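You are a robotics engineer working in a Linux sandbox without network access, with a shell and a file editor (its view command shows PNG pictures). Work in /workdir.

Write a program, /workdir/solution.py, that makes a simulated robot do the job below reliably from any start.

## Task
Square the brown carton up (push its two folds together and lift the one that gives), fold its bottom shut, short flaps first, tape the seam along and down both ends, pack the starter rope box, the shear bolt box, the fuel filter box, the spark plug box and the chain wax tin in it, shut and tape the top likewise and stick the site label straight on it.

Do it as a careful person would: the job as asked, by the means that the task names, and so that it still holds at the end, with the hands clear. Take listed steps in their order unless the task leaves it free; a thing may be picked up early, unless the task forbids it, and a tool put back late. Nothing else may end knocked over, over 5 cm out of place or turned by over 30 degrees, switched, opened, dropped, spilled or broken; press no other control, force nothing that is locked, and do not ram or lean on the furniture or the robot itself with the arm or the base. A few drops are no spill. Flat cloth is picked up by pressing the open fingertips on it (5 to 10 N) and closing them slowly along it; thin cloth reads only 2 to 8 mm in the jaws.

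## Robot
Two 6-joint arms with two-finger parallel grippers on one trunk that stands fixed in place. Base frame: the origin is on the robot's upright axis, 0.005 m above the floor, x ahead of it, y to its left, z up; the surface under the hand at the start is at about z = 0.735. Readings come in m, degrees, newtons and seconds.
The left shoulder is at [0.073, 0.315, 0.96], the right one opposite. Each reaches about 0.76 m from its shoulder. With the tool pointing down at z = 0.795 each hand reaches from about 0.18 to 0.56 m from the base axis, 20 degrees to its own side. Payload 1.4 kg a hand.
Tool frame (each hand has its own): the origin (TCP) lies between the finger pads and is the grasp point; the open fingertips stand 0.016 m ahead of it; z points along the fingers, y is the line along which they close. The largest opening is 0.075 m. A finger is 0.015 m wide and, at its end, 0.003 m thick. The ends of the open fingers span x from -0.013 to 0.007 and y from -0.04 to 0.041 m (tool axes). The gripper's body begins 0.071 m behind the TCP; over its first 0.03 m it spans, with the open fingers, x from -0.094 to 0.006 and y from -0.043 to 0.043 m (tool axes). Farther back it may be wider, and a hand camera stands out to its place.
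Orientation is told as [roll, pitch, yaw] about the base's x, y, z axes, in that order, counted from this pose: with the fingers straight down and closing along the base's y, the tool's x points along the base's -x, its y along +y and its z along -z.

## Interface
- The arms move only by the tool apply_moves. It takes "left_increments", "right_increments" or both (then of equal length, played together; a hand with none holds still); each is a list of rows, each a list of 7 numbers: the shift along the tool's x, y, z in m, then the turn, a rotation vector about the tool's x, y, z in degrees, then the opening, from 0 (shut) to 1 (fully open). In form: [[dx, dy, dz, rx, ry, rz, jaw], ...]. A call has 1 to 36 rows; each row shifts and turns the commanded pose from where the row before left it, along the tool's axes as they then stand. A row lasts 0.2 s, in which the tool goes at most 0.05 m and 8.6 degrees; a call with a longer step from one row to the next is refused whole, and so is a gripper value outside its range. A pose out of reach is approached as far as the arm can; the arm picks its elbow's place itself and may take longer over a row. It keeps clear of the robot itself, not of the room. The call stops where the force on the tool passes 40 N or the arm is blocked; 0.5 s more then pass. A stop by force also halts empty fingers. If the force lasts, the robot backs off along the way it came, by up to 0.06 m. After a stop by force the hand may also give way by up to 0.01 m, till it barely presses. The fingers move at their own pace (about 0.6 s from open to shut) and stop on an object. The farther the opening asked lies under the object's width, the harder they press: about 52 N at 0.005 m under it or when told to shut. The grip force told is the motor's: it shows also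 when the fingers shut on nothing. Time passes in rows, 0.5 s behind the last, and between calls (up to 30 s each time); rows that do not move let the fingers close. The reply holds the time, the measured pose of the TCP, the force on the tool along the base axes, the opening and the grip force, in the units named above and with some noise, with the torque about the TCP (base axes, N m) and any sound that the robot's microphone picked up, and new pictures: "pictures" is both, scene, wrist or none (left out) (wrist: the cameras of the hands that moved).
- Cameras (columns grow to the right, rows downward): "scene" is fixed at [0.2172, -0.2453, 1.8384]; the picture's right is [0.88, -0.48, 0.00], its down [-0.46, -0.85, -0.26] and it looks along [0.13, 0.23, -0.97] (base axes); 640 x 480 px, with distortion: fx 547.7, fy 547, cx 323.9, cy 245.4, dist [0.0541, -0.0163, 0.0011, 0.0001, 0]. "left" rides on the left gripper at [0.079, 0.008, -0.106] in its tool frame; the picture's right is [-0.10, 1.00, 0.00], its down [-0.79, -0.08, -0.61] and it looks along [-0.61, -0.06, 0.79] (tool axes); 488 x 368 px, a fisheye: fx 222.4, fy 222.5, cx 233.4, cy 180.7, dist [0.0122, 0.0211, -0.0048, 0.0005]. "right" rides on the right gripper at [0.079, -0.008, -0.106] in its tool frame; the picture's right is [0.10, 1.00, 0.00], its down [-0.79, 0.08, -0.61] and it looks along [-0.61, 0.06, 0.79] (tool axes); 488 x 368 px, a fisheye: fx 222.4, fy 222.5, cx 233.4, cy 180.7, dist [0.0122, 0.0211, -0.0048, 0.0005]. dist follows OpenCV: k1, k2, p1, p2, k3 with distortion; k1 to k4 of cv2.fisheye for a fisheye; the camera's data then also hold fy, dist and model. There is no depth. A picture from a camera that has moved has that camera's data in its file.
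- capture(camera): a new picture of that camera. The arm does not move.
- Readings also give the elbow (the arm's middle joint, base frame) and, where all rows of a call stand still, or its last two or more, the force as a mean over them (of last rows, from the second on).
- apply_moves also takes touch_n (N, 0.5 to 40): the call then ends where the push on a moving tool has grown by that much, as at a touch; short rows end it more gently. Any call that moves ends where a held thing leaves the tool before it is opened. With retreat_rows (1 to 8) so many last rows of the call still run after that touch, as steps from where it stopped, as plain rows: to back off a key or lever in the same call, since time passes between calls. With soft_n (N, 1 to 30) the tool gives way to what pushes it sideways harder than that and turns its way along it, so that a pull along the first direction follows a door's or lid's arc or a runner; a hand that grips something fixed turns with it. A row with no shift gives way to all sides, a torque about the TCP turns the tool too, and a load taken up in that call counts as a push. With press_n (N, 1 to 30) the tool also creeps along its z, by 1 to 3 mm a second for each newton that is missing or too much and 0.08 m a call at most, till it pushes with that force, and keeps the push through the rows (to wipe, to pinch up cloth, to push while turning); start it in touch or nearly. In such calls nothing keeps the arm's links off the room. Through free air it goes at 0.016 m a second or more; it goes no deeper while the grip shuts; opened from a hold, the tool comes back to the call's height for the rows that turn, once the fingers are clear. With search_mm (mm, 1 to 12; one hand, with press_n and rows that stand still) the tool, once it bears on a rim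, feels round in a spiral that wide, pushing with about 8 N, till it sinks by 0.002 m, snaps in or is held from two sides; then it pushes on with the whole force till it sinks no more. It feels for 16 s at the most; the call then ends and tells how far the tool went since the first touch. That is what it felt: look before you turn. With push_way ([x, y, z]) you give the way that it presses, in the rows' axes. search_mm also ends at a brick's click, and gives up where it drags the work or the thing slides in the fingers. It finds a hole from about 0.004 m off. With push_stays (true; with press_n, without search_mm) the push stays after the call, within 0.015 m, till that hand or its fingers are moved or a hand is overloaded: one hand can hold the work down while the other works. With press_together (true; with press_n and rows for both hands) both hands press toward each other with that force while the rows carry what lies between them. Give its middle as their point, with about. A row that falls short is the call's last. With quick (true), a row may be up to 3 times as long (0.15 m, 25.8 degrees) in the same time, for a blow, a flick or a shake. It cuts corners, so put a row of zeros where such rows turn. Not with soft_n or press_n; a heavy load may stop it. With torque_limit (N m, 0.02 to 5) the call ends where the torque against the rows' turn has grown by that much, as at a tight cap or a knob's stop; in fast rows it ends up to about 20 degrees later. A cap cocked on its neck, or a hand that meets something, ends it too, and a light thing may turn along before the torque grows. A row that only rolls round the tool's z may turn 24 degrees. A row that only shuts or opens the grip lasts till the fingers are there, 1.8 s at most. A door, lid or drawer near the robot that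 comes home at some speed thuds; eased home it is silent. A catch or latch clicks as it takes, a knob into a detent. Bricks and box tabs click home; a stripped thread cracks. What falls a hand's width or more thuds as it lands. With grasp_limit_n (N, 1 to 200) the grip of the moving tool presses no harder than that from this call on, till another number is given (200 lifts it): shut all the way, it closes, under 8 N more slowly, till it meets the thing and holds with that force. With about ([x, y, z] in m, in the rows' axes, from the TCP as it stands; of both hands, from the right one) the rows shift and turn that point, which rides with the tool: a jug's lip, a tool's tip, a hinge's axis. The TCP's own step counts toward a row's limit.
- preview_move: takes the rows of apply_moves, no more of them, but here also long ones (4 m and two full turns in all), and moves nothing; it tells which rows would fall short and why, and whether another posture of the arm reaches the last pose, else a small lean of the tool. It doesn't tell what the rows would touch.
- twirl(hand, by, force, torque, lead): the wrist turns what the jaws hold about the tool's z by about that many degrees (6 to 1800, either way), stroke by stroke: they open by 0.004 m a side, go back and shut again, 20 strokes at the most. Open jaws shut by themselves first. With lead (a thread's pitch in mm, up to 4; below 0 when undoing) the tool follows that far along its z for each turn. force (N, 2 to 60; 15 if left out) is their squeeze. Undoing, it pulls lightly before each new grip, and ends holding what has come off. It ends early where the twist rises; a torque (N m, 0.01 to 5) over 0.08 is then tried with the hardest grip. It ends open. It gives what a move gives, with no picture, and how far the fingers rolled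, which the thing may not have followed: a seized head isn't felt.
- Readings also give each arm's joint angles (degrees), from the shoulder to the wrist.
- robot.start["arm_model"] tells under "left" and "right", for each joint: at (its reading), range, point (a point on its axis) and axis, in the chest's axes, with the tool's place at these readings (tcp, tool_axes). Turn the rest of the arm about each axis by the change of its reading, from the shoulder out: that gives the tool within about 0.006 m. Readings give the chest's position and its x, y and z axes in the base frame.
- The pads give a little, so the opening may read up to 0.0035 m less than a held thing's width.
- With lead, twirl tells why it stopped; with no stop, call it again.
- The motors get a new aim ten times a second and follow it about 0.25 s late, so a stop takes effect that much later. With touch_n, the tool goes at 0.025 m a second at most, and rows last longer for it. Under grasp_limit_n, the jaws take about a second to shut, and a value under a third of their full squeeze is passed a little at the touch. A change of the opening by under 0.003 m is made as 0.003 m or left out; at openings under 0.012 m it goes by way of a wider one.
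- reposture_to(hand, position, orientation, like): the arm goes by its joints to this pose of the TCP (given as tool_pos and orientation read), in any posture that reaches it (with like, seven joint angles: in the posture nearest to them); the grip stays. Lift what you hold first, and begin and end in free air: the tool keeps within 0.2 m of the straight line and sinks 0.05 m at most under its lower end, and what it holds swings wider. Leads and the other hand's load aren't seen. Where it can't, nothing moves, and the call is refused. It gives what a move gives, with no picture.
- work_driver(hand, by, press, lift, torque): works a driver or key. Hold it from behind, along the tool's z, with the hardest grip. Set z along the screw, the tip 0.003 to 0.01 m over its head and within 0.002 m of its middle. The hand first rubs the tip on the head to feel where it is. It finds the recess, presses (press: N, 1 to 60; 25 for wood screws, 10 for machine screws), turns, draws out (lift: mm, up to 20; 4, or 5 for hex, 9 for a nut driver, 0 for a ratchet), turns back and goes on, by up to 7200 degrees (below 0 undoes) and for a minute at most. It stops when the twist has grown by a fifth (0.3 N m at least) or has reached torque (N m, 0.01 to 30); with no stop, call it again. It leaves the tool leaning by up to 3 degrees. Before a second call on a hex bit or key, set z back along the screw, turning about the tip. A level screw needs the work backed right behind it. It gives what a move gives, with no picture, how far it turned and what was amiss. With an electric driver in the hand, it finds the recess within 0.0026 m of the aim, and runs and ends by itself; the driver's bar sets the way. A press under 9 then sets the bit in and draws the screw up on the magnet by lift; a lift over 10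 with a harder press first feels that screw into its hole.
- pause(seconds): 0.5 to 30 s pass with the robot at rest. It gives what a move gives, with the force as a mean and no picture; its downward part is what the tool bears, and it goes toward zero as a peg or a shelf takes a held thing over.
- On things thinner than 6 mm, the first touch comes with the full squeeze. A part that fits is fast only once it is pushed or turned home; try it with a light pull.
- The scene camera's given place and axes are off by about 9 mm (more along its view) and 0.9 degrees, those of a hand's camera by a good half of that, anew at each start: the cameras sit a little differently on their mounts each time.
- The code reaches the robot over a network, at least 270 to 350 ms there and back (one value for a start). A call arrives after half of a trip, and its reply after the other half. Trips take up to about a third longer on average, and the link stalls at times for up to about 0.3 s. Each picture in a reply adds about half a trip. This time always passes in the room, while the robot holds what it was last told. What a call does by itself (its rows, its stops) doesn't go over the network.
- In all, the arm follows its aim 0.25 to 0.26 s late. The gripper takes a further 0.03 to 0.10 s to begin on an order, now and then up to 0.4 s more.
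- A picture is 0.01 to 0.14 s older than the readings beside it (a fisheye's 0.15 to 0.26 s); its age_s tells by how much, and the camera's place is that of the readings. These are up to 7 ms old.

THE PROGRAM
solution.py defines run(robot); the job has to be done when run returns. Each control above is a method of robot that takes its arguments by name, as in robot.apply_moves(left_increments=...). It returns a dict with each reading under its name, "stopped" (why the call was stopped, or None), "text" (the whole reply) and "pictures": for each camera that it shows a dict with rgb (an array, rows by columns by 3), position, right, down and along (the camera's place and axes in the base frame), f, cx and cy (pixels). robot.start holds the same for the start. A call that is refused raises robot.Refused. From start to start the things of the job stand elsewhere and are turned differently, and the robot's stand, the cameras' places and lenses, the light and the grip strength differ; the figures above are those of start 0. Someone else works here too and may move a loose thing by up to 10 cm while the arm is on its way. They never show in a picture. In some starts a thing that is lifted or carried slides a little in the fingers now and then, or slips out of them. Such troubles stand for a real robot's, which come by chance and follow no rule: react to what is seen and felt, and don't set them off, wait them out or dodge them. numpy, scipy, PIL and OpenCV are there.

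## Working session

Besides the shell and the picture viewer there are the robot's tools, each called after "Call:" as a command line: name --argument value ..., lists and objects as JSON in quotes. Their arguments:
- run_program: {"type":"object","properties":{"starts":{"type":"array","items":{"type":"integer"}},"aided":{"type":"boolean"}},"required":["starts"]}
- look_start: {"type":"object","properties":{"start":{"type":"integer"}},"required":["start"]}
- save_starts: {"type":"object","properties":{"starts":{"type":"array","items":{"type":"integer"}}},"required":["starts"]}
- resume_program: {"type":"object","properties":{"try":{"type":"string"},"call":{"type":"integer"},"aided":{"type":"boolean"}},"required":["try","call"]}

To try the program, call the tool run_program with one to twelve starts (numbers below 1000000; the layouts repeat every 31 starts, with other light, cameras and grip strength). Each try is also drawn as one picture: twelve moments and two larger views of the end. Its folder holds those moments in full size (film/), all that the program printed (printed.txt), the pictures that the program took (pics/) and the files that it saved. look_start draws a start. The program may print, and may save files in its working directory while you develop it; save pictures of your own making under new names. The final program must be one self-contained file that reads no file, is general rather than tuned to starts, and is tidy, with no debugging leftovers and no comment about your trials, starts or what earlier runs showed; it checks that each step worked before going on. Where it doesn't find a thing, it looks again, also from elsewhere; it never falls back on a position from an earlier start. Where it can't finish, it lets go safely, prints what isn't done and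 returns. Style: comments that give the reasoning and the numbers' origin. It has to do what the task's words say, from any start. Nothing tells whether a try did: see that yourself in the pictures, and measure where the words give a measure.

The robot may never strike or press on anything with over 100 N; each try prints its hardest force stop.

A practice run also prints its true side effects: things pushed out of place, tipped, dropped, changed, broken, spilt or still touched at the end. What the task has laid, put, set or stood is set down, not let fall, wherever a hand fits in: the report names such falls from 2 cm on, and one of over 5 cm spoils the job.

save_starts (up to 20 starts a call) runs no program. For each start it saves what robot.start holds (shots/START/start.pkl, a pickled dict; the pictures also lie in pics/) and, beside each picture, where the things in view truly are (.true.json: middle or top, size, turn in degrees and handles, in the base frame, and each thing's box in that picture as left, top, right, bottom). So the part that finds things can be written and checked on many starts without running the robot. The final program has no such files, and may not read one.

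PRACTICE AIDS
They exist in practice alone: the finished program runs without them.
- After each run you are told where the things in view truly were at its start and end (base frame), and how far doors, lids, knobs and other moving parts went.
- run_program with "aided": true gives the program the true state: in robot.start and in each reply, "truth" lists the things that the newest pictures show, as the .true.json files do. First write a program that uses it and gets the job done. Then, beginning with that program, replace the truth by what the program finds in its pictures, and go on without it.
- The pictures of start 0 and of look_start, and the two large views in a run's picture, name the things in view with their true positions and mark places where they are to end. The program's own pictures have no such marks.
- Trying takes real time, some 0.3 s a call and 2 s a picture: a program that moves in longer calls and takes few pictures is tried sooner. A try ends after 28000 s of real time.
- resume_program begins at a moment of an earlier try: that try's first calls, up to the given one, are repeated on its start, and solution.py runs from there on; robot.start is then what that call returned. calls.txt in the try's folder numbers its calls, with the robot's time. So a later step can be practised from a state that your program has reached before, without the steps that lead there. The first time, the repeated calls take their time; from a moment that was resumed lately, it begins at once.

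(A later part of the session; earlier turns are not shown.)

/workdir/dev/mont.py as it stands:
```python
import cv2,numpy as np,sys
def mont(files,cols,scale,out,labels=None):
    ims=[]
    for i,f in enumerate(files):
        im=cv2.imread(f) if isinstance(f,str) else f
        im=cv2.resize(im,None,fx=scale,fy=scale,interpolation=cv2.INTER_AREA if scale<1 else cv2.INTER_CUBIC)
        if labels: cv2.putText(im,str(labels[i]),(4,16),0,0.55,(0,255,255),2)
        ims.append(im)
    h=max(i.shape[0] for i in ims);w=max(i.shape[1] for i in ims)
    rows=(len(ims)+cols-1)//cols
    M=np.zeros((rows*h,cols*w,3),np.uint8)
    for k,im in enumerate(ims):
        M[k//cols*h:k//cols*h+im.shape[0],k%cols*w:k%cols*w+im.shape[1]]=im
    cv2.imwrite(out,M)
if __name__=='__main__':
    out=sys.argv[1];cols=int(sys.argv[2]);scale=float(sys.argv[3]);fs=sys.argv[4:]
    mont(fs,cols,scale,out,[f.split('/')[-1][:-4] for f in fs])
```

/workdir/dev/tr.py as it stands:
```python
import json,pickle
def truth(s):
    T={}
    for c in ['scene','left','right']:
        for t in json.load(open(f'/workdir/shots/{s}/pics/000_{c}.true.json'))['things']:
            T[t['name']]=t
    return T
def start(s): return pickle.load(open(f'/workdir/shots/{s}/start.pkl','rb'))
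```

View /workdir/v/a.png

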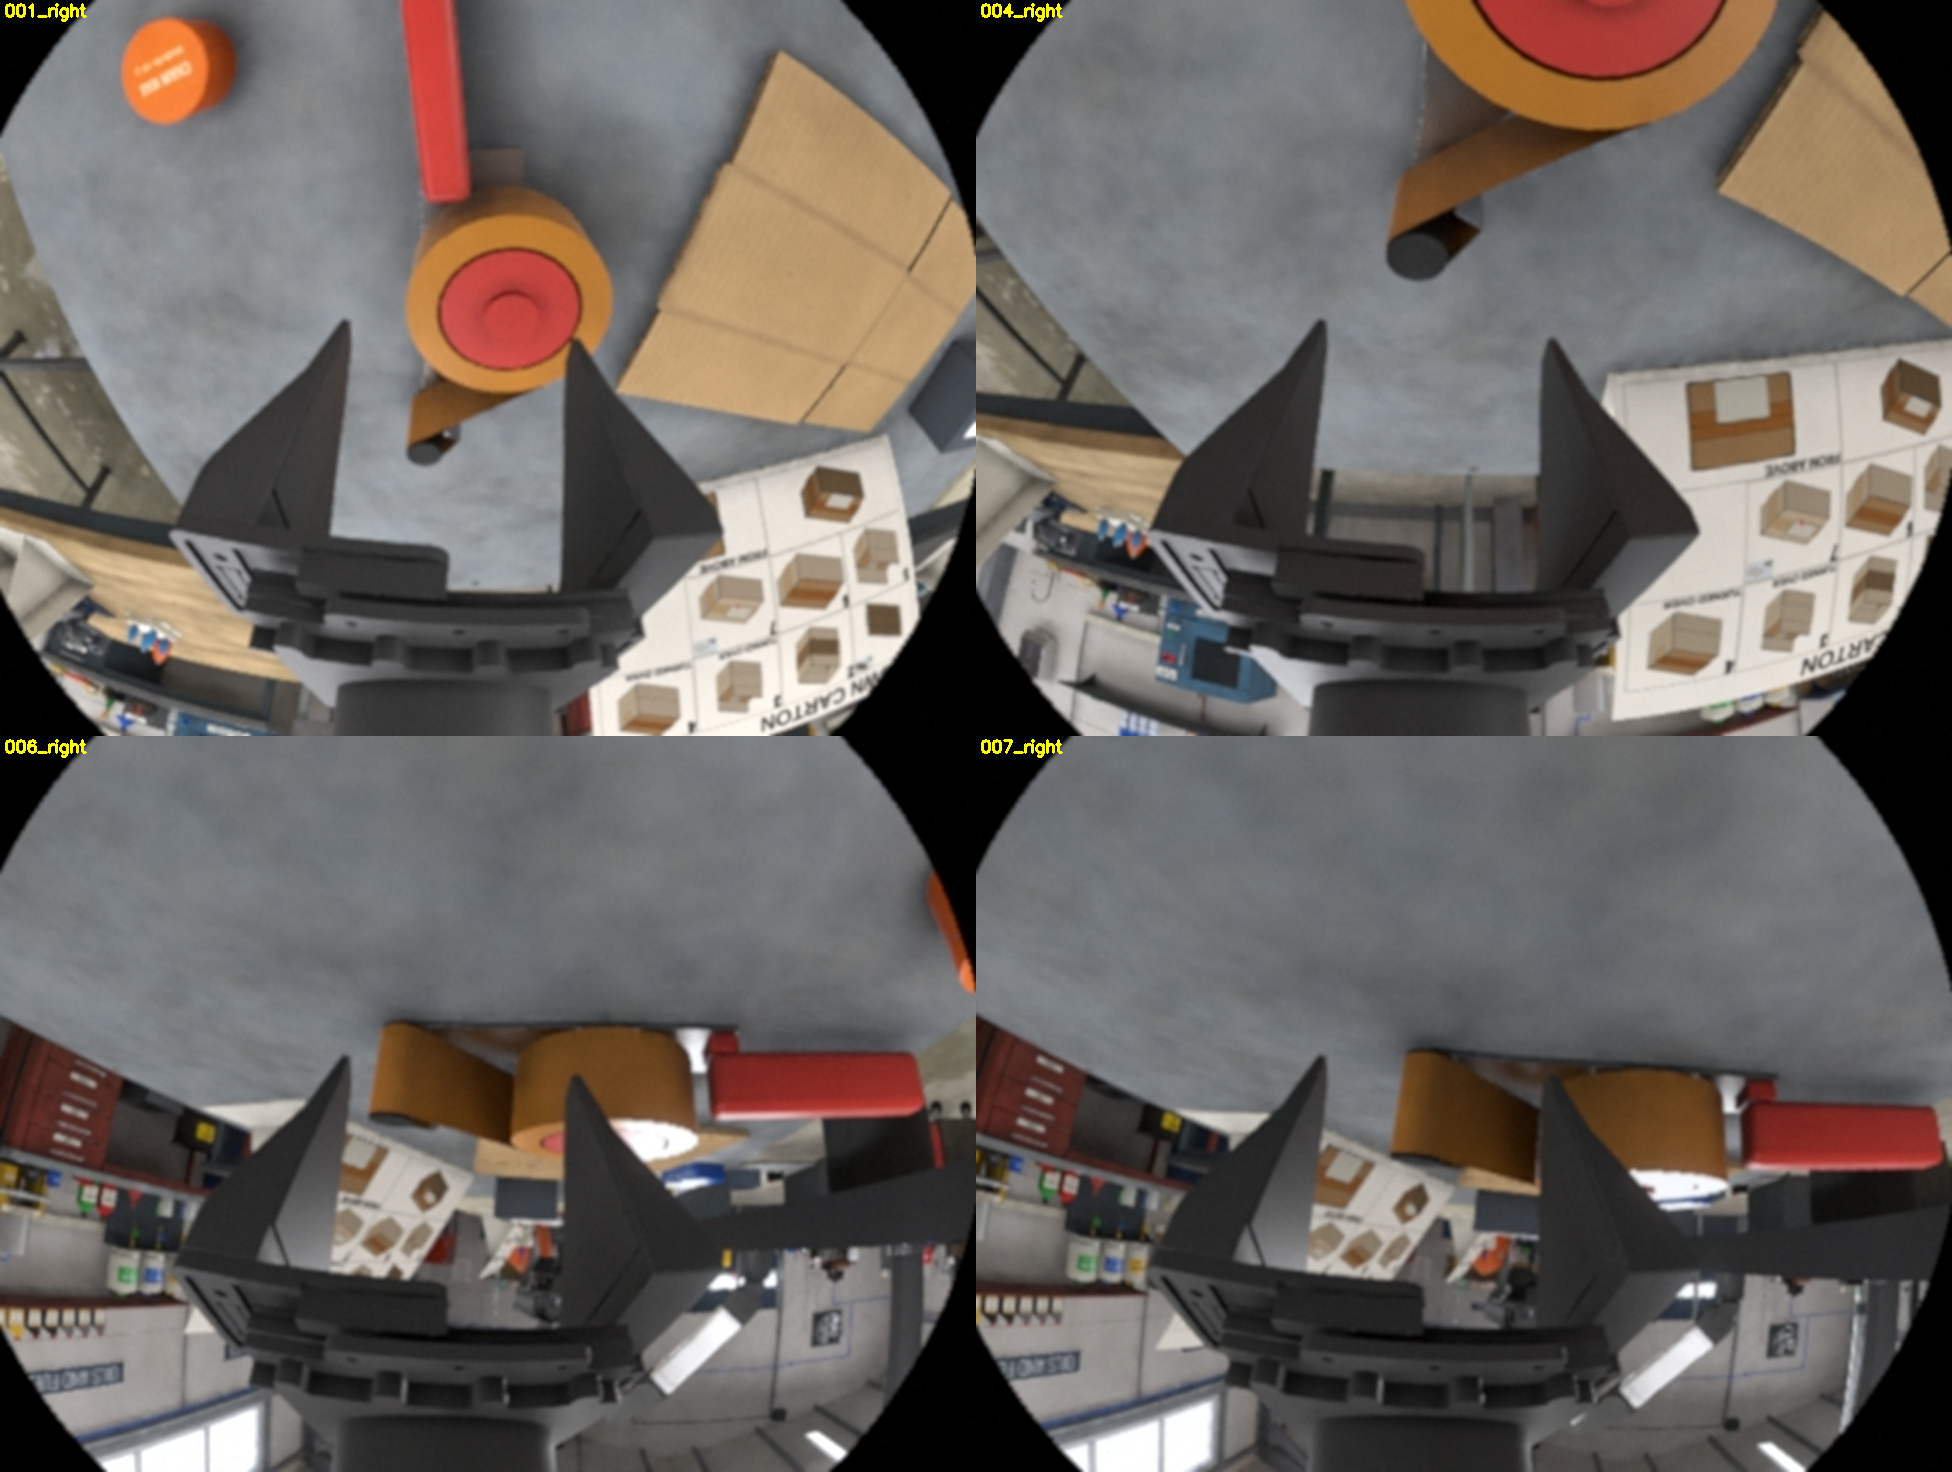

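View /workdir/v/b.png

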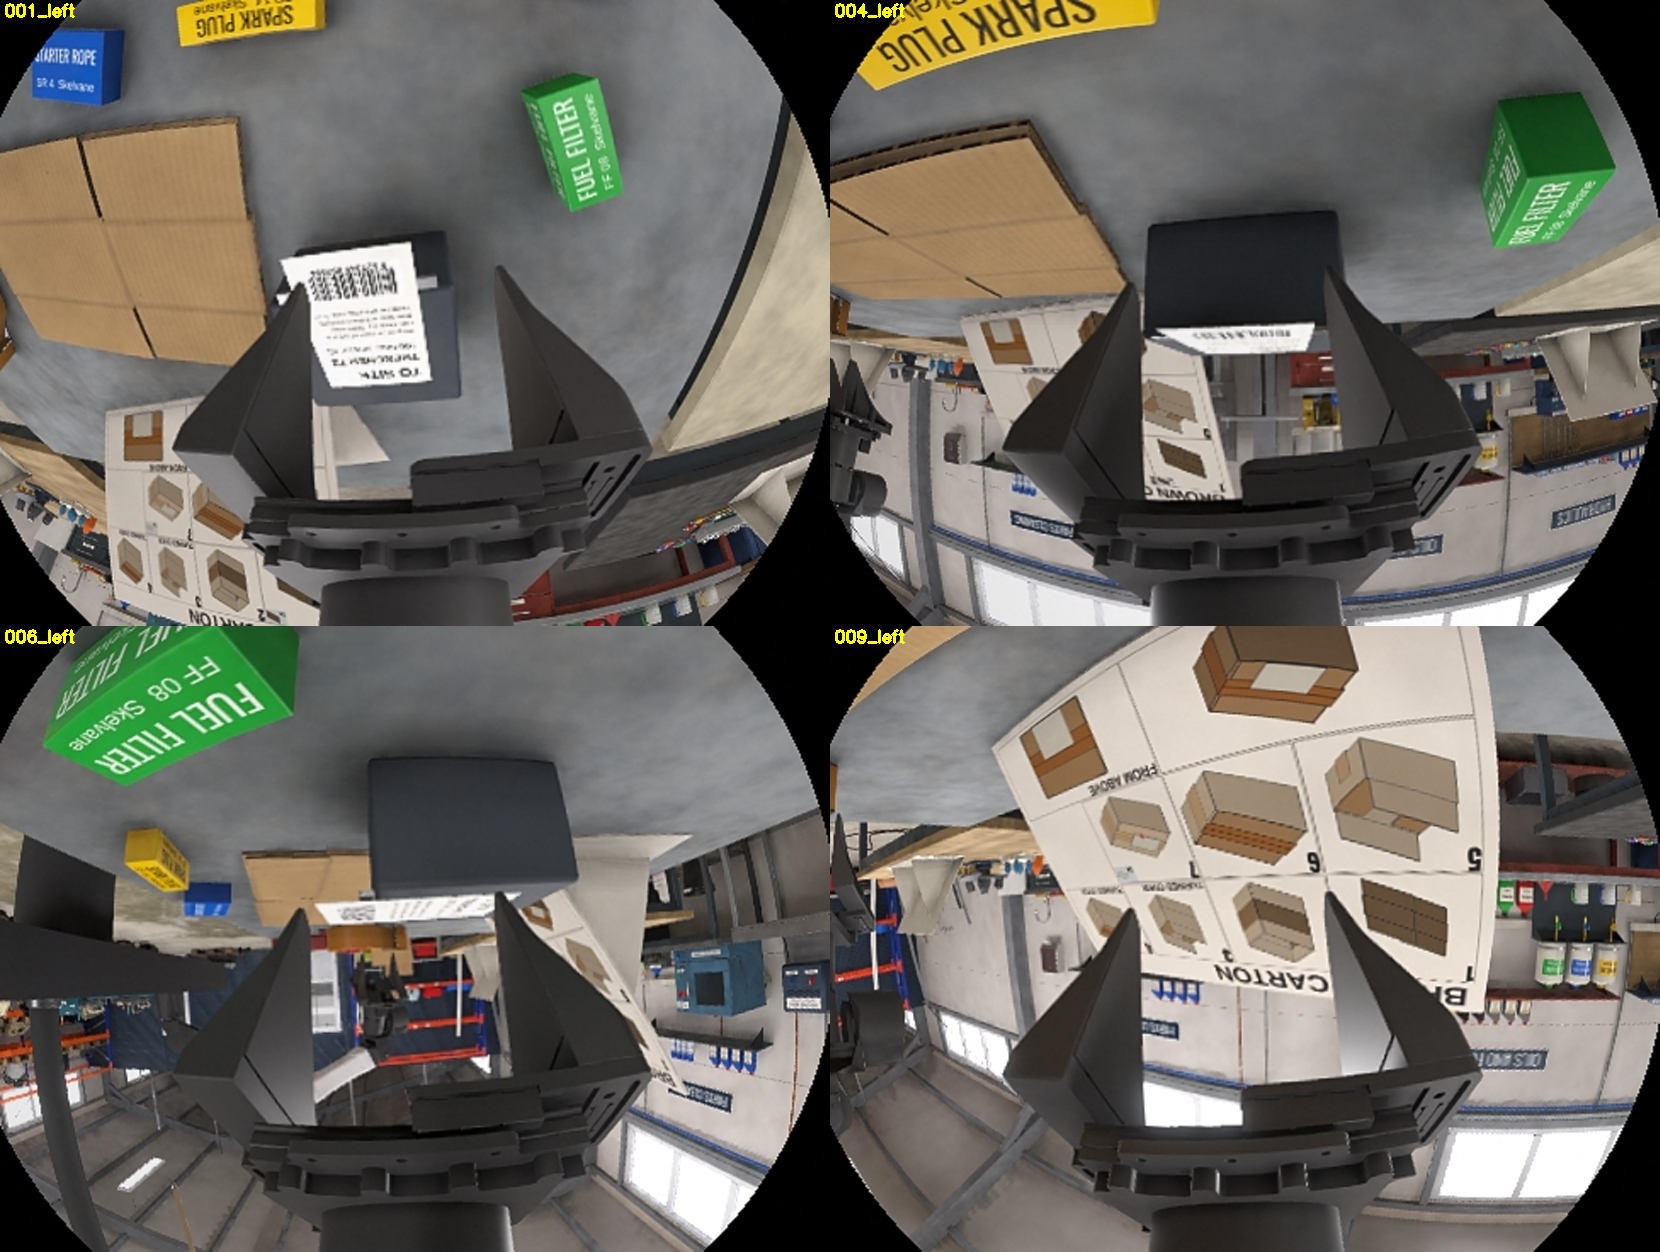

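```bash
cd /workdir; python3 -c "
import sys;sys.path.insert(0,'dev')
from mont import *
P='runs/003_start0/'
a=cv2.imread(P+'pics/009_right.png')[90:210,170:290]
b=cv2.imread(P+'pics/004_right.png')[40:160,180:300]
c=cv2.imread(P+'film.png')[700:820,880:1000]
mont([a,b,c],3,4,'v/a.png')"
```

```text
(no output)
```

View /workdir/v/a.png

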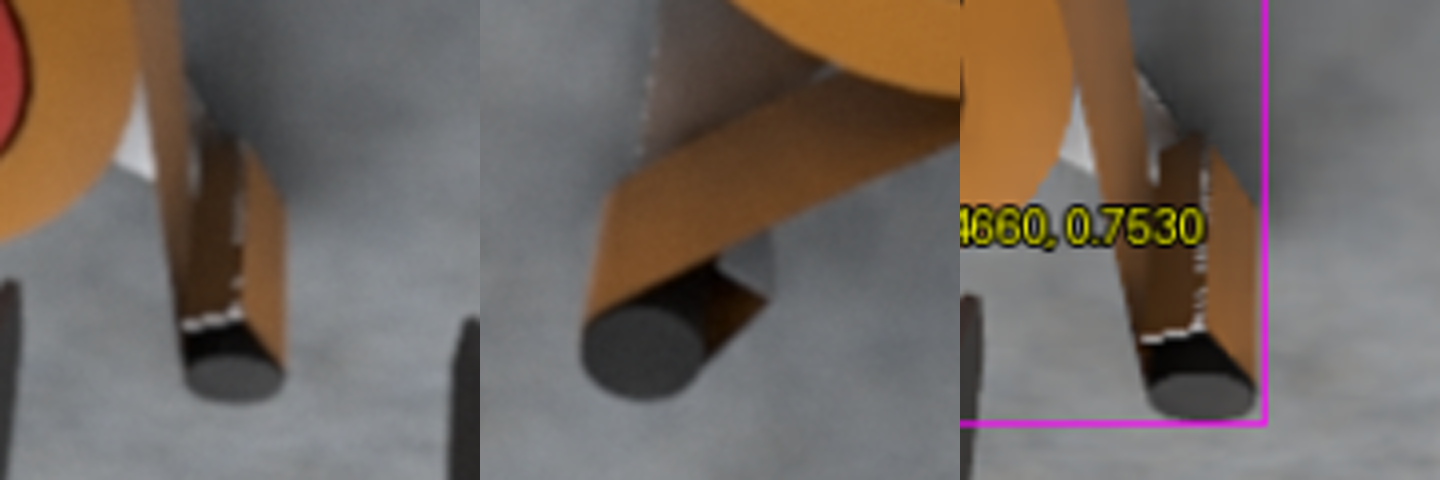

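```bash
cd /workdir; cat > dev/cam.py <<'E'
import json,cv2,numpy as np
def load(path):
    c=json.load(open(path+'.json')); c['rgb']=cv2.imread(path+'.png')[...,::-1].copy(); return c
def Rc(c): return np.column_stack([c['right'],c['down'],c['along']])
def proj(c,P):
    q=(np.asarray(P,float)-c['position'])@Rc(c); x,y,z=q[...,0],q[...,1],q[...,2]; k=c['dist']
    if c['model']=='fisheye':
        r=np.hypot(x,y)+1e-12; t=np.arctan2(r,z); d=t*(1+k[0]*t**2+k[1]*t**4+k[2]*t**6+k[3]*t**8)/r; u,v=x*d,y*d
    else:
        x=x/z;y=y/z;r2=x*x+y*y;d=1+k[0]*r2+k[1]*r2**2+k[4]*r2**3
        u=x*d+2*k[2]*x*y+k[3]*(r2+2*x*x);v=y*d+k[2]*(r2+2*y*y)+2*k[3]*x*y
    return np.stack([c['f']*u+c['cx'],c['fy']*v+c['cy']],-1)
def ortho(c,o,ex,ey,xr,yr,res,grid=0.01):
    xs=np.arange(xr[0],xr[1],res);ys=np.arange(yr[1],yr[0],-res)
    P=np.asarray(o)+xs[None,:,None]*np.asarray(ex)+ys[:,None,None]*np.asarray(ey)
    uv=proj(c,P).astype(np.float32); im=cv2.remap(c['rgb'][...,::-1].copy(),uv[...,0],uv[...,1],cv2.INTER_CUBIC)
    if grid:
        for x in np.arange(np.ceil(xr[0]/grid),xr[1]/grid):
            for y in np.arange(np.ceil(yr[0]/grid),yr[1]/grid):
                cv2.circle(im,(int(round((x*grid-xr[0])/res)),int(round((yr[1]-y*grid)/res))),2 if x%5==0 and y%5==0 else 0,(255,0,0) if x==0 and y==0 else (0,255,255),-1)
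    return im
E
python3 - <<'E'
import sys;sys.path.insert(0,'/workdir/dev')
from cam import *
from mont import mont
a=np.radians(11);ex=[np.cos(a),np.sin(a),0];ey=[-np.sin(a),np.cos(a),0]
ims=[ortho(load('/workdir/runs/003_start0/pics/'+n),[0.451,-0.296,z],ex,ey,(-.18,.18),(-.08,.08),0.0004) for n,z in[('001_right',0.789),('004_right',0.789),('000_scene',0.789),('009_right',0.789)]]
mont(ims,2,1,'/workdir/v/a.png')
from tr import *
for s in [0,5,9]:
  m=start(s)['arm_model']
  for h in m:
    P=np.array(m[h]['point']);A=np.array(m[h]['axis']);T=np.array(m[h]['tool_axes'])
    print(h,P[0],np.linalg.norm(np.diff(P,axis=0),axis=1).round(4),(T@(np.array(m[h]['tcp'])-P[6])).round(4),(T@(np.array(m[h]['tcp'])-P[5])).round(4), m[h]['at'])
  print(start(s)['chest position'])
  for h in('left','right'):
    c=start(s)['pictures'][h]; T=np.array(m[h]['tool_axes']); print(T@(c['position']-start(s)[h+'_tool_pos']),T@c['along'],T@c['right'],c['f'],c['cx'],c['cy'],c['rgb'].shape)
E
```

```text
left [ 0.06    0.3    -0.0409] [0.0455 0.     0.264  0.2523 0.0838 0.053 ] [ 4.40e-02 -1.00e-04  1.31e-01] [ 0.07   -0.0299  0.1664] [-49.12, 3.69, 0.0, 93.1, 82.98, 90.62, -48.93]
right [ 0.06   -0.3    -0.0409] [0.0455 0.     0.264  0.2522 0.0838 0.053 ] [ 4.41e-02 -1.00e-04  1.31e-01] [0.0814 0.0127 0.1664] [-19.14, 27.06, 0.0, 78.61, 74.1, 90.72, -18.88]
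[0.0, -0.0001, 0.9601]
[ 0.07976797  0.00756108 -0.10658253] [-0.60829952 -0.06135986  0.79121528] [-0.0972451   0.99515463  0.00242898] 222.4 233.4 180.7 (368, 488, 3)
[ 0.08019665 -0.00948992 -0.10675559] [-0.60813075  0.05833301  0.79158351] [0.09797471 0.9951743  0.00219523] 222.4 233.4 180.7 (368, 488, 3)
left [ 0.06    0.3    -0.0409] [0.0455 0.     0.264  0.2523 0.0838 0.053 ] [0.044 0.    0.131] [ 0.0798 -0.0165  0.1664] [-24.85, 8.4, 0.0, 94.11, 77.39, 90.32, -24.7]
right [ 0.06   -0.3    -0.0409] [0.0455 0.     0.2641 0.2522 0.0838 0.053 ] [ 0.044 -0.     0.131] [ 0.0692 -0.0304  0.1663] [50.71, 29.81, 0.0, 73.6, 76.4, 90.39, 50.39]
[-0.0001, -0.0001, 0.96]
[ 0.08095713  0.00762706 -0.10580325] [-0.60961709 -0.06089108  0.79045083] [-9.8684470e-02  9.9509136e-01  4.0493000e-04] 222.4 233.4 180.7 (368, 488, 3)
[ 0.08007028 -0.00922738 -0.10638272] [-0.60982408  0.05869052  0.79045594] [9.6149100e-02 9.9537411e-01 3.5574000e-04] 222.4 233.4 180.7 (368, 488, 3)
left [ 0.06    0.3    -0.0409] [0.0455 0.     0.264  0.2522 0.0839 0.053 ] [0.044 0.    0.131] [ 0.0776 -0.0209  0.1663] [-31.95, 5.21, 0.0, 102.85, 72.21, 90.25, -31.87]
right [ 0.06   -0.3    -0.0409] [0.0455 0.     0.264  0.2522 0.0839 0.053 ] [4.400e-02 1.000e-04 1.311e-01] [0.0769 0.022  0.1664] [-33.81, 4.9, 0.0, 89.99, 84.53, 90.54, -33.69]
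[-0.0001, 0.0, 0.9599]
[ 0.079476    0.00743108 -0.10668704] [-0.60741482 -0.05903844  0.79217588] [-9.6591140e-02  9.9537672e-01  1.8532000e-04] 222.4 233.4 180.7 (368, 488, 3)
[ 0.08013304 -0.00930075 -0.10644302] [-0.60748914  0.06013434  0.79202286] [ 9.8234350e-02  9.9516861e-01 -3.4541000e-04] 222.4 233.4 180.7 (368, 488, 3)
```

View /workdir/v/a.png

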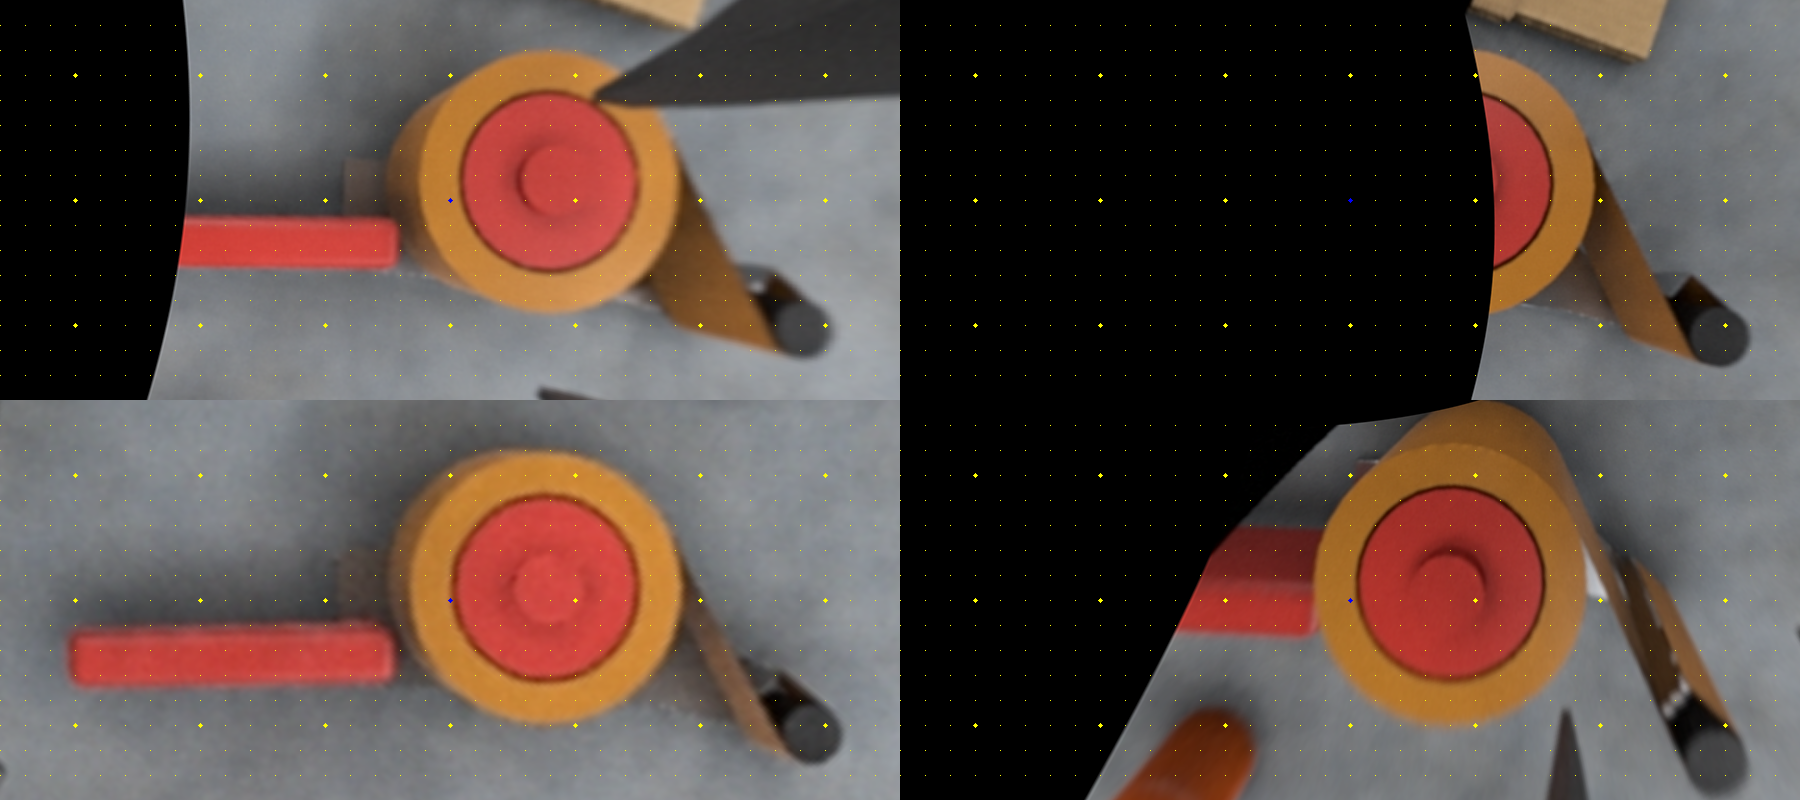

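```bash
cd /workdir
cat > dev/lib1.py <<'E'
import time, pickle
import numpy as np, cv2
from scipy.spatial.transform import Rotation as Rot
np.set_printoptions(precision=3,suppress=True,linewidth=200)
DOWN=np.diag([-1.,1.,-1.]); X,Y,Z=np.eye(3); SIDE={'left':1,'right':-1}
def rpy2R(o): return Rot.from_euler('xyz',o,degrees=True).as_matrix()@DOWN
def unit(v): v=np.asarray(v,float); return v/np.linalg.norm(v)
def rot(ax,deg): return Rot.from_rotvec(unit(ax)*np.radians(deg)).as_matrix()
def frame(z,x):
    z=unit(z); x=np.asarray(x,float); x=unit(x-z*(x@z)); return np.column_stack([x,np.cross(z,x),z])
def cs(d): return np.cos(np.radians(d))
def sn(d): return np.sin(np.radians(d))
def ik(h,p,R):
    w=np.asarray(p)-R@[.044,0,.1664]-[.06,.3*SIDE[h],.96]; phi=np.degrees(np.arctan2(w[1],w[0]))
    M=rot(Z,-phi)@R; th=np.degrees(np.arctan2(M[0,2],M[2,2]))%360; a=np.degrees(np.arcsin(-M[1,2])); b=np.degrees(np.arctan2(M[1,0],M[1,1]))
    r=np.hypot(w[0],w[1])-.02-.0738*sn(th); z=w[2]-.0738*cs(th); d=np.hypot(r,z)
    e=np.degrees(np.arccos(np.clip((d*d-.264**2-.2522**2)/(2*.264*.2522),-1,1)))
    q2=np.degrees(np.arctan2(r,z)-np.arctan2(.2522*sn(e),.264+.2522*cs(e))); q4=e+13.76; s=-SIDE[h]
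    q=np.array([s*phi,q2,q4,th-q2-q4,90+s*a,s*b])
    m=np.minimum(q-[-148,-88,2,-88,2,-118],[173,118,175,88,178,118]-q); m[2]=min(m[2],(.5162-d)*1000)
    return q,m.min()
LOG=None
def log(*a):
    global LOG
    if LOG is None: LOG=open('log.txt','w')
    print(*a,file=LOG,flush=True)
class Bot:
    def __init__(s,robot):
        s.r=robot; s.last=robot.start; s.cmd={}; s.T={}; s.n=0
        if 'left_tool_pos' not in s.last: s.last=robot.pause(seconds=.5); s.n+=1
        for h in SIDE: s.cmd[h]=(*s.pose(h),min(1,s.last[h+'_finger_gap']/0.075) if s.last[h+'_gripper_force']<5 else 0)
        s.note(robot.start)
    def note(s,r):
        s.seen={t['name'].replace('brown carton ',''):t for t in r.get('truth',[])}; s.T.update(s.seen)
    def pose(s,h): return np.array(s.last[h+'_tool_pos']),rpy2R(s.last[h+'_orientation'])
    def angles(s): return ' '.join('%s=%d'%(''.join(w[0] for w in n.split()),t['now']) for n,t in sorted(s.seen.items()) if 'now' in t)+' in=%s %s'%(s.T['inside']['top'],s.T['inside']['yaw']) if s.T else ''
    def look(s,c='scene'):
        r=s.r.capture(camera=c); s.n+=1; s.note(r); log('  #%d look'%s.n,c,s.angles()); return r['pictures'][c]
    def go(s,step=0.03,turn=7,tag='',**k):
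        W={h:k.pop(h) for h in SIDE if h in k}; W={h:(w if isinstance(w,list) else [w]) for h,w in W.items()}
        rows={h:[] for h in W}; poses={h:[] for h in W}; cur=dict(s.cmd)
        for i in range(max(map(len,W.values()))):
            T={h:tuple(c if x is None else x for x,c in zip(w[min(i,len(w)-1)],cur[h])) for h,w in W.items()}; n=1
            for h,(p,R,j) in T.items():
                n=max(n,int(np.ceil(np.linalg.norm(p-cur[h][0])/step)),int(np.ceil(np.degrees(Rot.from_matrix(cur[h][1].T@R).magnitude())/turn)))
            for h,(p,R,j) in T.items():
                p=np.array(p,float); p0,Rc,_=cur[h]; rv=Rot.from_matrix(Rc.T@R).as_rotvec()/n
                for m in range(n):
                    rows[h].append([float(x) for x in [*(Rc.T@(p-p0)/n),*np.degrees(rv),j]]); Rc=Rc@Rot.from_rotvec(rv).as_matrix()
                    poses[h].append((p0+(p-p0)*(m+1)/n,Rc,j))
                cur[h]=(p,R,j)
        for h in W:
            ms=[ik(h,p,R) for p,R,j in poses[h]]; i=int(np.argmin([m[1] for m in ms]))
            if ms[i][1]<1: log('  !!IK',h,tag,i,len(ms),poses[h][i][0],ms[i][0].round(),round(ms[i][1]))
        N=len(rows[h])
        for a in range(0,N,36):
            e=min(N,a+36); kk=dict(k)
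            if e<N: kk.pop('pictures',None)
            s.last=s.r.apply_moves(**{h+'_increments':rows[h][a:e] for h in W},**kk); s.n+=1
            for h in W: s.cmd[h]=poses[h][e-1]
            if s.last['stopped']: break
        s.note(s.last)
        txt='#%d %s t=%.0f'%(s.n,tag,s.last['t'])
        for h in W:
            p,R=s.pose(h); txt+=' |%s p%s e%s %.1fd F%s g%.3f'%(h[0],p,((p-s.cmd[h][0])*1000).round().astype(int),np.degrees(Rot.from_matrix(R@s.cmd[h][1].T).magnitude()),np.round(s.last[h+'_force']).astype(int),s.last[h+'_finger_gap'])
        odd={a:v for a,v in s.last.items() if not a.startswith(('left_','right_','chest','left joints','right joints')) and a not in('t','text','truth','pictures') and v}
        log(txt,odd or '',s.angles() if 'pictures' in k else '')
        if s.last['stopped']:
            for h in W: s.cmd[h]=(*s.pose(h),s.cmd[h][2])
        return s.last
def tip(p,R,j,off=(0,0,.016)): return (np.asarray(p)-R@off,R,j)
E
cat > dev/e2.py <<'E'
def run(robot):
    b=Bot(robot); I=b.T['inside']; yaw=I['yaw']; z0=b.T['chain wax tin']['foot_top_z'][0]
    u=rot(Z,yaw)@X; v=np.cross(Z,u); A=np.array([*I['top'][:2],z0])+.045*v-.11*u; Rz=rot(Z,yaw+90)
    def L(uu,z,lean): return tip(A+uu*u+z*Z,Rz@rot(X,-lean)@DOWN,0)
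    def Rr(uu,z,lean,j=.7): return tip(A+uu*u+z*Z,Rz@rot(X,lean)@DOWN,j,(0,-j*.0375,.016))
    b.go(left=L(-.02,.12,0),right=Rr(.39,.12,25),tag='above')
    b.go(left=L(-.02,.02,0),right=Rr(.39,.02,25),tag='near',pictures='both')
    for z in (.01,.005,0,-.005,-.01):
        b.go(left=[L(-.02,z,0)]*3,right=Rr(.39,z,25),tag='z%g'%z)
    b.go(left=L(-.004,-.005,0),right=Rr(.365,-.003,25),step=.005,tag='touch',pictures='both')
    for th in (5,10,20,35,50,70,90):
        s=.1*max(0,th-10)/80
        b.go(left=L(s-.002,-.003,min(40,max(0,th-20)*.7)),right=Rr(s+.22+.15*cs(th)-.012*cs(th),.15*sn(th)-.008-.025*sn(th),25+th*.22),step=.008,tag='th%d'%th,pictures='both')
    b.go(right=Rr(s+.22+.05,.18,45),step=.01,tag='rel',pictures='both')
    b.go(right=Rr(s+.22+.12,.22,45),step=.01,tag='rel',pictures='both')
    robot.pause(seconds=10); b.look()
E
cat dev/lib1.py dev/e2.py > solution.py
```

```text
(no output)
```

Call:
run_program --starts '[21]' --aided true

```text
start 21: the program ran to its end; ended at 44 s after 19 calls; force stops 0; side effects: sp carton is still touched; picture: runs/004_start21/film.png
truly, at the start (base frame, m): brown carton middle [0.414, 0.099, 0.737], turned -87.0 degrees; starter rope box middle [0.269, 0.406, 0.747], turned 83.0 degrees; brown carton inside top [0.369, 0.097, 0.813], turned -87.0 degrees; shear bolt box middle [0.507, 0.437, 0.75], turned -169.0 degrees; fuel filter box middle [0.357, 0.497, 0.754], turned -39.0 degrees; spark plug box middle [0.328, 0.258, 0.748], turned 148.0 degrees; chain wax tin middle [0.352, -0.437, 0.752], turned 63.0 degrees; site label middle [0.508, 0.319, 0.81], turned -87.0 degrees; red tape gun middle [0.456, -0.268, 0.764], turned 9.0 degrees; label feeder middle [0.534,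 0.32, 0.772], turned -87.0 degrees; brown carton left bottom flap middle [0.327, 0.13, 0.743], turned to 0.0 degrees (shut 90.0, open 0.0); brown carton left wall middle [0.412, 0.134, 0.743], turned to 2.0 degrees (shut 90.0, open 0.0); brown carton right bottom flap middle [0.339, -0.09, 0.739], turned to -0.0 degrees (shut 90.0, open 0.0); brown carton front bottom flap middle [0.325, 0.094, 0.737], turned to 0.0 degrees (shut 90.0, open 0.0); brown carton right wall middle [0.423, -0.086, 0.739], turned to 2.0 degrees (shut 90.0, open 0.0); brown carton left top flap middle [0.497, 0.138, 0.743], turned to 0.0 degrees (shut 90.0, open 0.0)
truly, at the end (base frame, m): brown carton middle [0.405, 0.019, 0.737], turned -85.0 degrees; starter rope box middle [0.269, 0.406, 0.747], turned 83.0 degrees; brown carton inside top [0.361, 0.015, 0.813], turned -85.0 degrees; shear bolt box middle [0.507, 0.437, 0.75], turned -169.0 degrees; fuel filter box middle [0.357, 0.497, 0.754], turned -39.0 degrees; spark plug box middle [0.328, 0.258, 0.748], turned 148.0 degrees; chain wax tin middle [0.352, -0.437, 0.752], turned 63.0 degrees; site label middle [0.508, 0.319, 0.81], turned -87.0 degrees; brown carton left wall middle [0.402, 0.054, 0.743], turned to 2.0 degrees (shut 90.0, open 0.0); brown carton left top flap middle [0.487, 0.06, 0.743], turned to 0.0 degrees (shut 90.0, open 0.0); brown carton front top flap middle [0.494, 0.026, 0.737], turned to 0.0 degrees (shut 90.0, open 0.0); brown carton left bottom flap middle [0.318, 0.047, 0.743], turned to 0.0 degrees (shut 90.0, open 0.0); brown carton front bottom flap middle [0.316, 0.012, 0.737], turned to 0.0 degrees (shut 90.0, open 0.0); label feeder middle [0.534, 0.32, 0.772], turned -87.0 degrees; red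 tape gun middle [0.461, -0.296, 0.764], turned 3.0 degrees; brown carton right wall middle [0.42, -0.166, 0.739], turned to 2.0 degrees (shut 90.0, open 0.0)
truly, parts that move: brown carton left bottom flap turns from 90 (shut) to 0 (open) degrees: 0 at the start, 0 to 0 on the way, 0 at the end; brown carton left wall turns from 90 (shut) to 0 (open) degrees: 2 at the start, 2 to 2 on the way, 2 at the end; brown carton right bottom flap turns from 90 (shut) to 0 (open) degrees: -0 at the start, -0 to -0 on the way, -0 at the end; brown carton front bottom flap turns from 90 (shut) to 0 (open) degrees: 0 at the start, 0 to 0 on the way, 0 at the end; brown carton right wall turns from 90 (shut) to 0 (open) degrees: 2 at the start, 2 to 2 on the way, 2 at the end; brown carton left top flap turns from 90 (shut) to 0 (open) degrees: 0 at the start, 0 to 0 on the way, 0 at the end; brown carton back wall turns from 90 (shut) to 0 (open) degrees: 178 at the start, 178 to 178 on the way, 178 at the end; brown carton right top flap turns from 90 (shut) to 0 (open) degrees: -0 at the start, -0 to -0 on the way, -0 at the end
```

```bash
cd /workdir; cat > dev/last.sh <<'E'
ls -d /workdir/runs/* | sort | tail -1
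E
chmod +x dev/last.sh; R=$(dev/last.sh); cat $R/log.txt; python3 dev/mont.py v/a.png 4 0.7 $R/pics/*_scene.png
```

```text
#1 above t=2 |l p[0.403 0.231 0.874] e[-4  2  3] 0.2d F[-4  1  0] g0.000 |r p[ 0.426 -0.168  0.883] e[-1 -5  3] 0.6d F[-2  0  0] g0.053  
#2 near t=4 |l p[0.409 0.229 0.777] e[2 0 6] 0.8d F[ 0 -1  0] g0.000 |r p[ 0.432 -0.165  0.789] e[ 4 -2  8] 0.9d F[-3  0  5] g0.053  btf=0 bw=178 lbf=0 ltf=0 lw=2 rbf=0 rtf=0 rw=2 in=[0.369, 0.097, 0.813] -87.0
#3 z0.01 t=6 |l p[0.409 0.229 0.766] e[2 0 5] 0.5d F[-1  1  1] g0.000 |r p[ 0.431 -0.16   0.784] e[ 3  3 14] 1.3d F[-1 -1  4] g0.053  
#4 z0.005 t=7 |l p[0.41  0.229 0.762] e[ 3 -1  6] 0.7d F[0 1 1] g0.000 |r p[ 0.431 -0.159  0.784] e[ 3  4 18] 1.3d F[0 0 6] g0.053  
#5 z0 t=9 |l p[0.412 0.228 0.758] e[ 5 -1  7] 1.0d F[0 0 2] g0.000 |r p[ 0.431 -0.159  0.783] e[ 3  4 23] 1.3d F[-2  1  9] g0.053  
#6 z-0.005 t=10 |l p[0.411 0.228 0.751] e[ 4 -1  5] 0.8d F[-1  0  1] g0.000 |r p[ 0.431 -0.158  0.783] e[ 3  5 27] 1.5d F[-2 -1  9] g0.053  
#7 z-0.01 t=12 |l p[0.411 0.229 0.749] e[ 4 -1  8] 0.7d F[-1  0  4] g0.000 |r p[ 0.432 -0.157  0.782] e[ 4  6 31] 1.9d F[-2  0 12] g0.053  
#8 touch t=14 |l p[0.409 0.217 0.75 ] e[1 4 4] 0.7d F[-4  1  1] g0.000 |r p[ 0.433 -0.139  0.77 ] e[ 7 -1 13] 1.7d F[-1 -1  3] g0.053  btf=0 bw=178 lbf=0 ltf=0 lw=2 rbf=0 rtf=0 rw=2 in=[0.369, 0.098, 0.813] -87.0
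#9 th5 t=15 |l p[0.409 0.215 0.75 ] e[1 4 2] 0.7d F[-3  2  0] g0.000 |r p[ 0.429 -0.135  0.766] e[ 3 -3  2] 0.9d F[-1 -1  0] g0.053  btf=0 bw=178 lbf=0 ltf=0 lw=2 rbf=0 rtf=0 rw=2 in=[0.37, 0.104, 0.813] -88.0
#10 th10 t=17 |l p[0.409 0.215 0.75 ] e[1 4 2] 0.7d F[-4  0  1] g0.000 |r p[ 0.426 -0.134  0.768] e[ 0 -4 -7] 0.9d F[ 1  0 -1] g0.053  bbf=0 btf=0 bw=178 lbf=0 ltf=0 lw=2 rbf=0 rtf=0 rw=2 in=[0.37, 0.105, 0.813] -88.0
#11 th20 t=19 |l p[0.409 0.203 0.75 ] e[0 5 2] 0.7d F[-2  3  1] g0.000 |r p[ 0.424 -0.138  0.79 ] e[-2 -1 -7] 1.0d F[ 0  0 -1] g0.053  bbf=0 btf=0 bw=178 lbf=0 ltf=0 lw=2 rbf=0 rw=2 in=[0.37, 0.098, 0.813] -88.0
#12 th35 t=21 |l p[0.411 0.197 0.751] e[ 1 14  3] 3.7d F[2 2 5] g0.000 |r p[ 0.422 -0.142  0.818] e[-4 -1 -9] 1.3d F[-1  1 -2] g0.053  bbf=0 btf=0 bw=178 lbf=0 ltf=0 lw=2 rbf=0 rw=2 in=[0.37, 0.091, 0.813] -88.0
#13 th50 t=23 |l p[0.416 0.175 0.753] e[6 8 6] 1.6d F[2 3 2] g0.000 |r p[ 0.424 -0.138  0.843] e[-3  0 -8] 1.2d F[ 0  1 -1] g0.053  bbf=0 btf=0 bw=178 ftf=0 lbf=0 ltf=0 lw=2 rbf=0 rw=2 in=[0.373, 0.064, 0.813] -89.0
#14 th70 t=25 |l p[0.42  0.154 0.753] e[9 9 8] 2.7d F[1 2 4] g0.000 |r p[ 0.424 -0.126  0.864] e[ -2  -3 -10] 1.1d F[ 0  0 -1] g0.053  bbf=0 btf=0 bw=178 fbf=0 ftf=0 lbf=0 ltf=0 lw=2 in=[0.364, 0.037, 0.813] -87.0
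#15 th90 t=27 |l p[0.424 0.136 0.753] e[11 14  9] 2.8d F[0 5 7] g0.000 |r p[ 0.424 -0.108  0.876] e[ 0 -5 -6] 1.0d F[ 2 -1 -2] g0.053  bbf=0 btf=0 bw=178 fbf=0 ftf=0 lbf=0 ltf=0 lw=2 in=[0.361, 0.016, 0.813] -86.0
#16 rel t=30 |r p[ 0.426 -0.154  0.936] e[-1 -1 -9] 1.6d F[-1  0 -2] g0.053  btf=0 bw=178 fbf=0 ftf=0 lbf=0 ltf=0 lw=2 in=[0.361, 0.016, 0.813] -86.0
#17 rel t=33 |r p[ 0.429 -0.223  0.985] e[-2  0  0] 0.5d F[-4  1 -1] g0.053  fbf=0 ftf=0 lbf=0 ltf=0 lw=2 rw=2 in=[0.361, 0.015, 0.813] -86.0
  #18 look scene fbf=0 ftf=0 lbf=0 ltf=0 lw=2 rw=2 in=[0.361, 0.015, 0.813] -85.0
```

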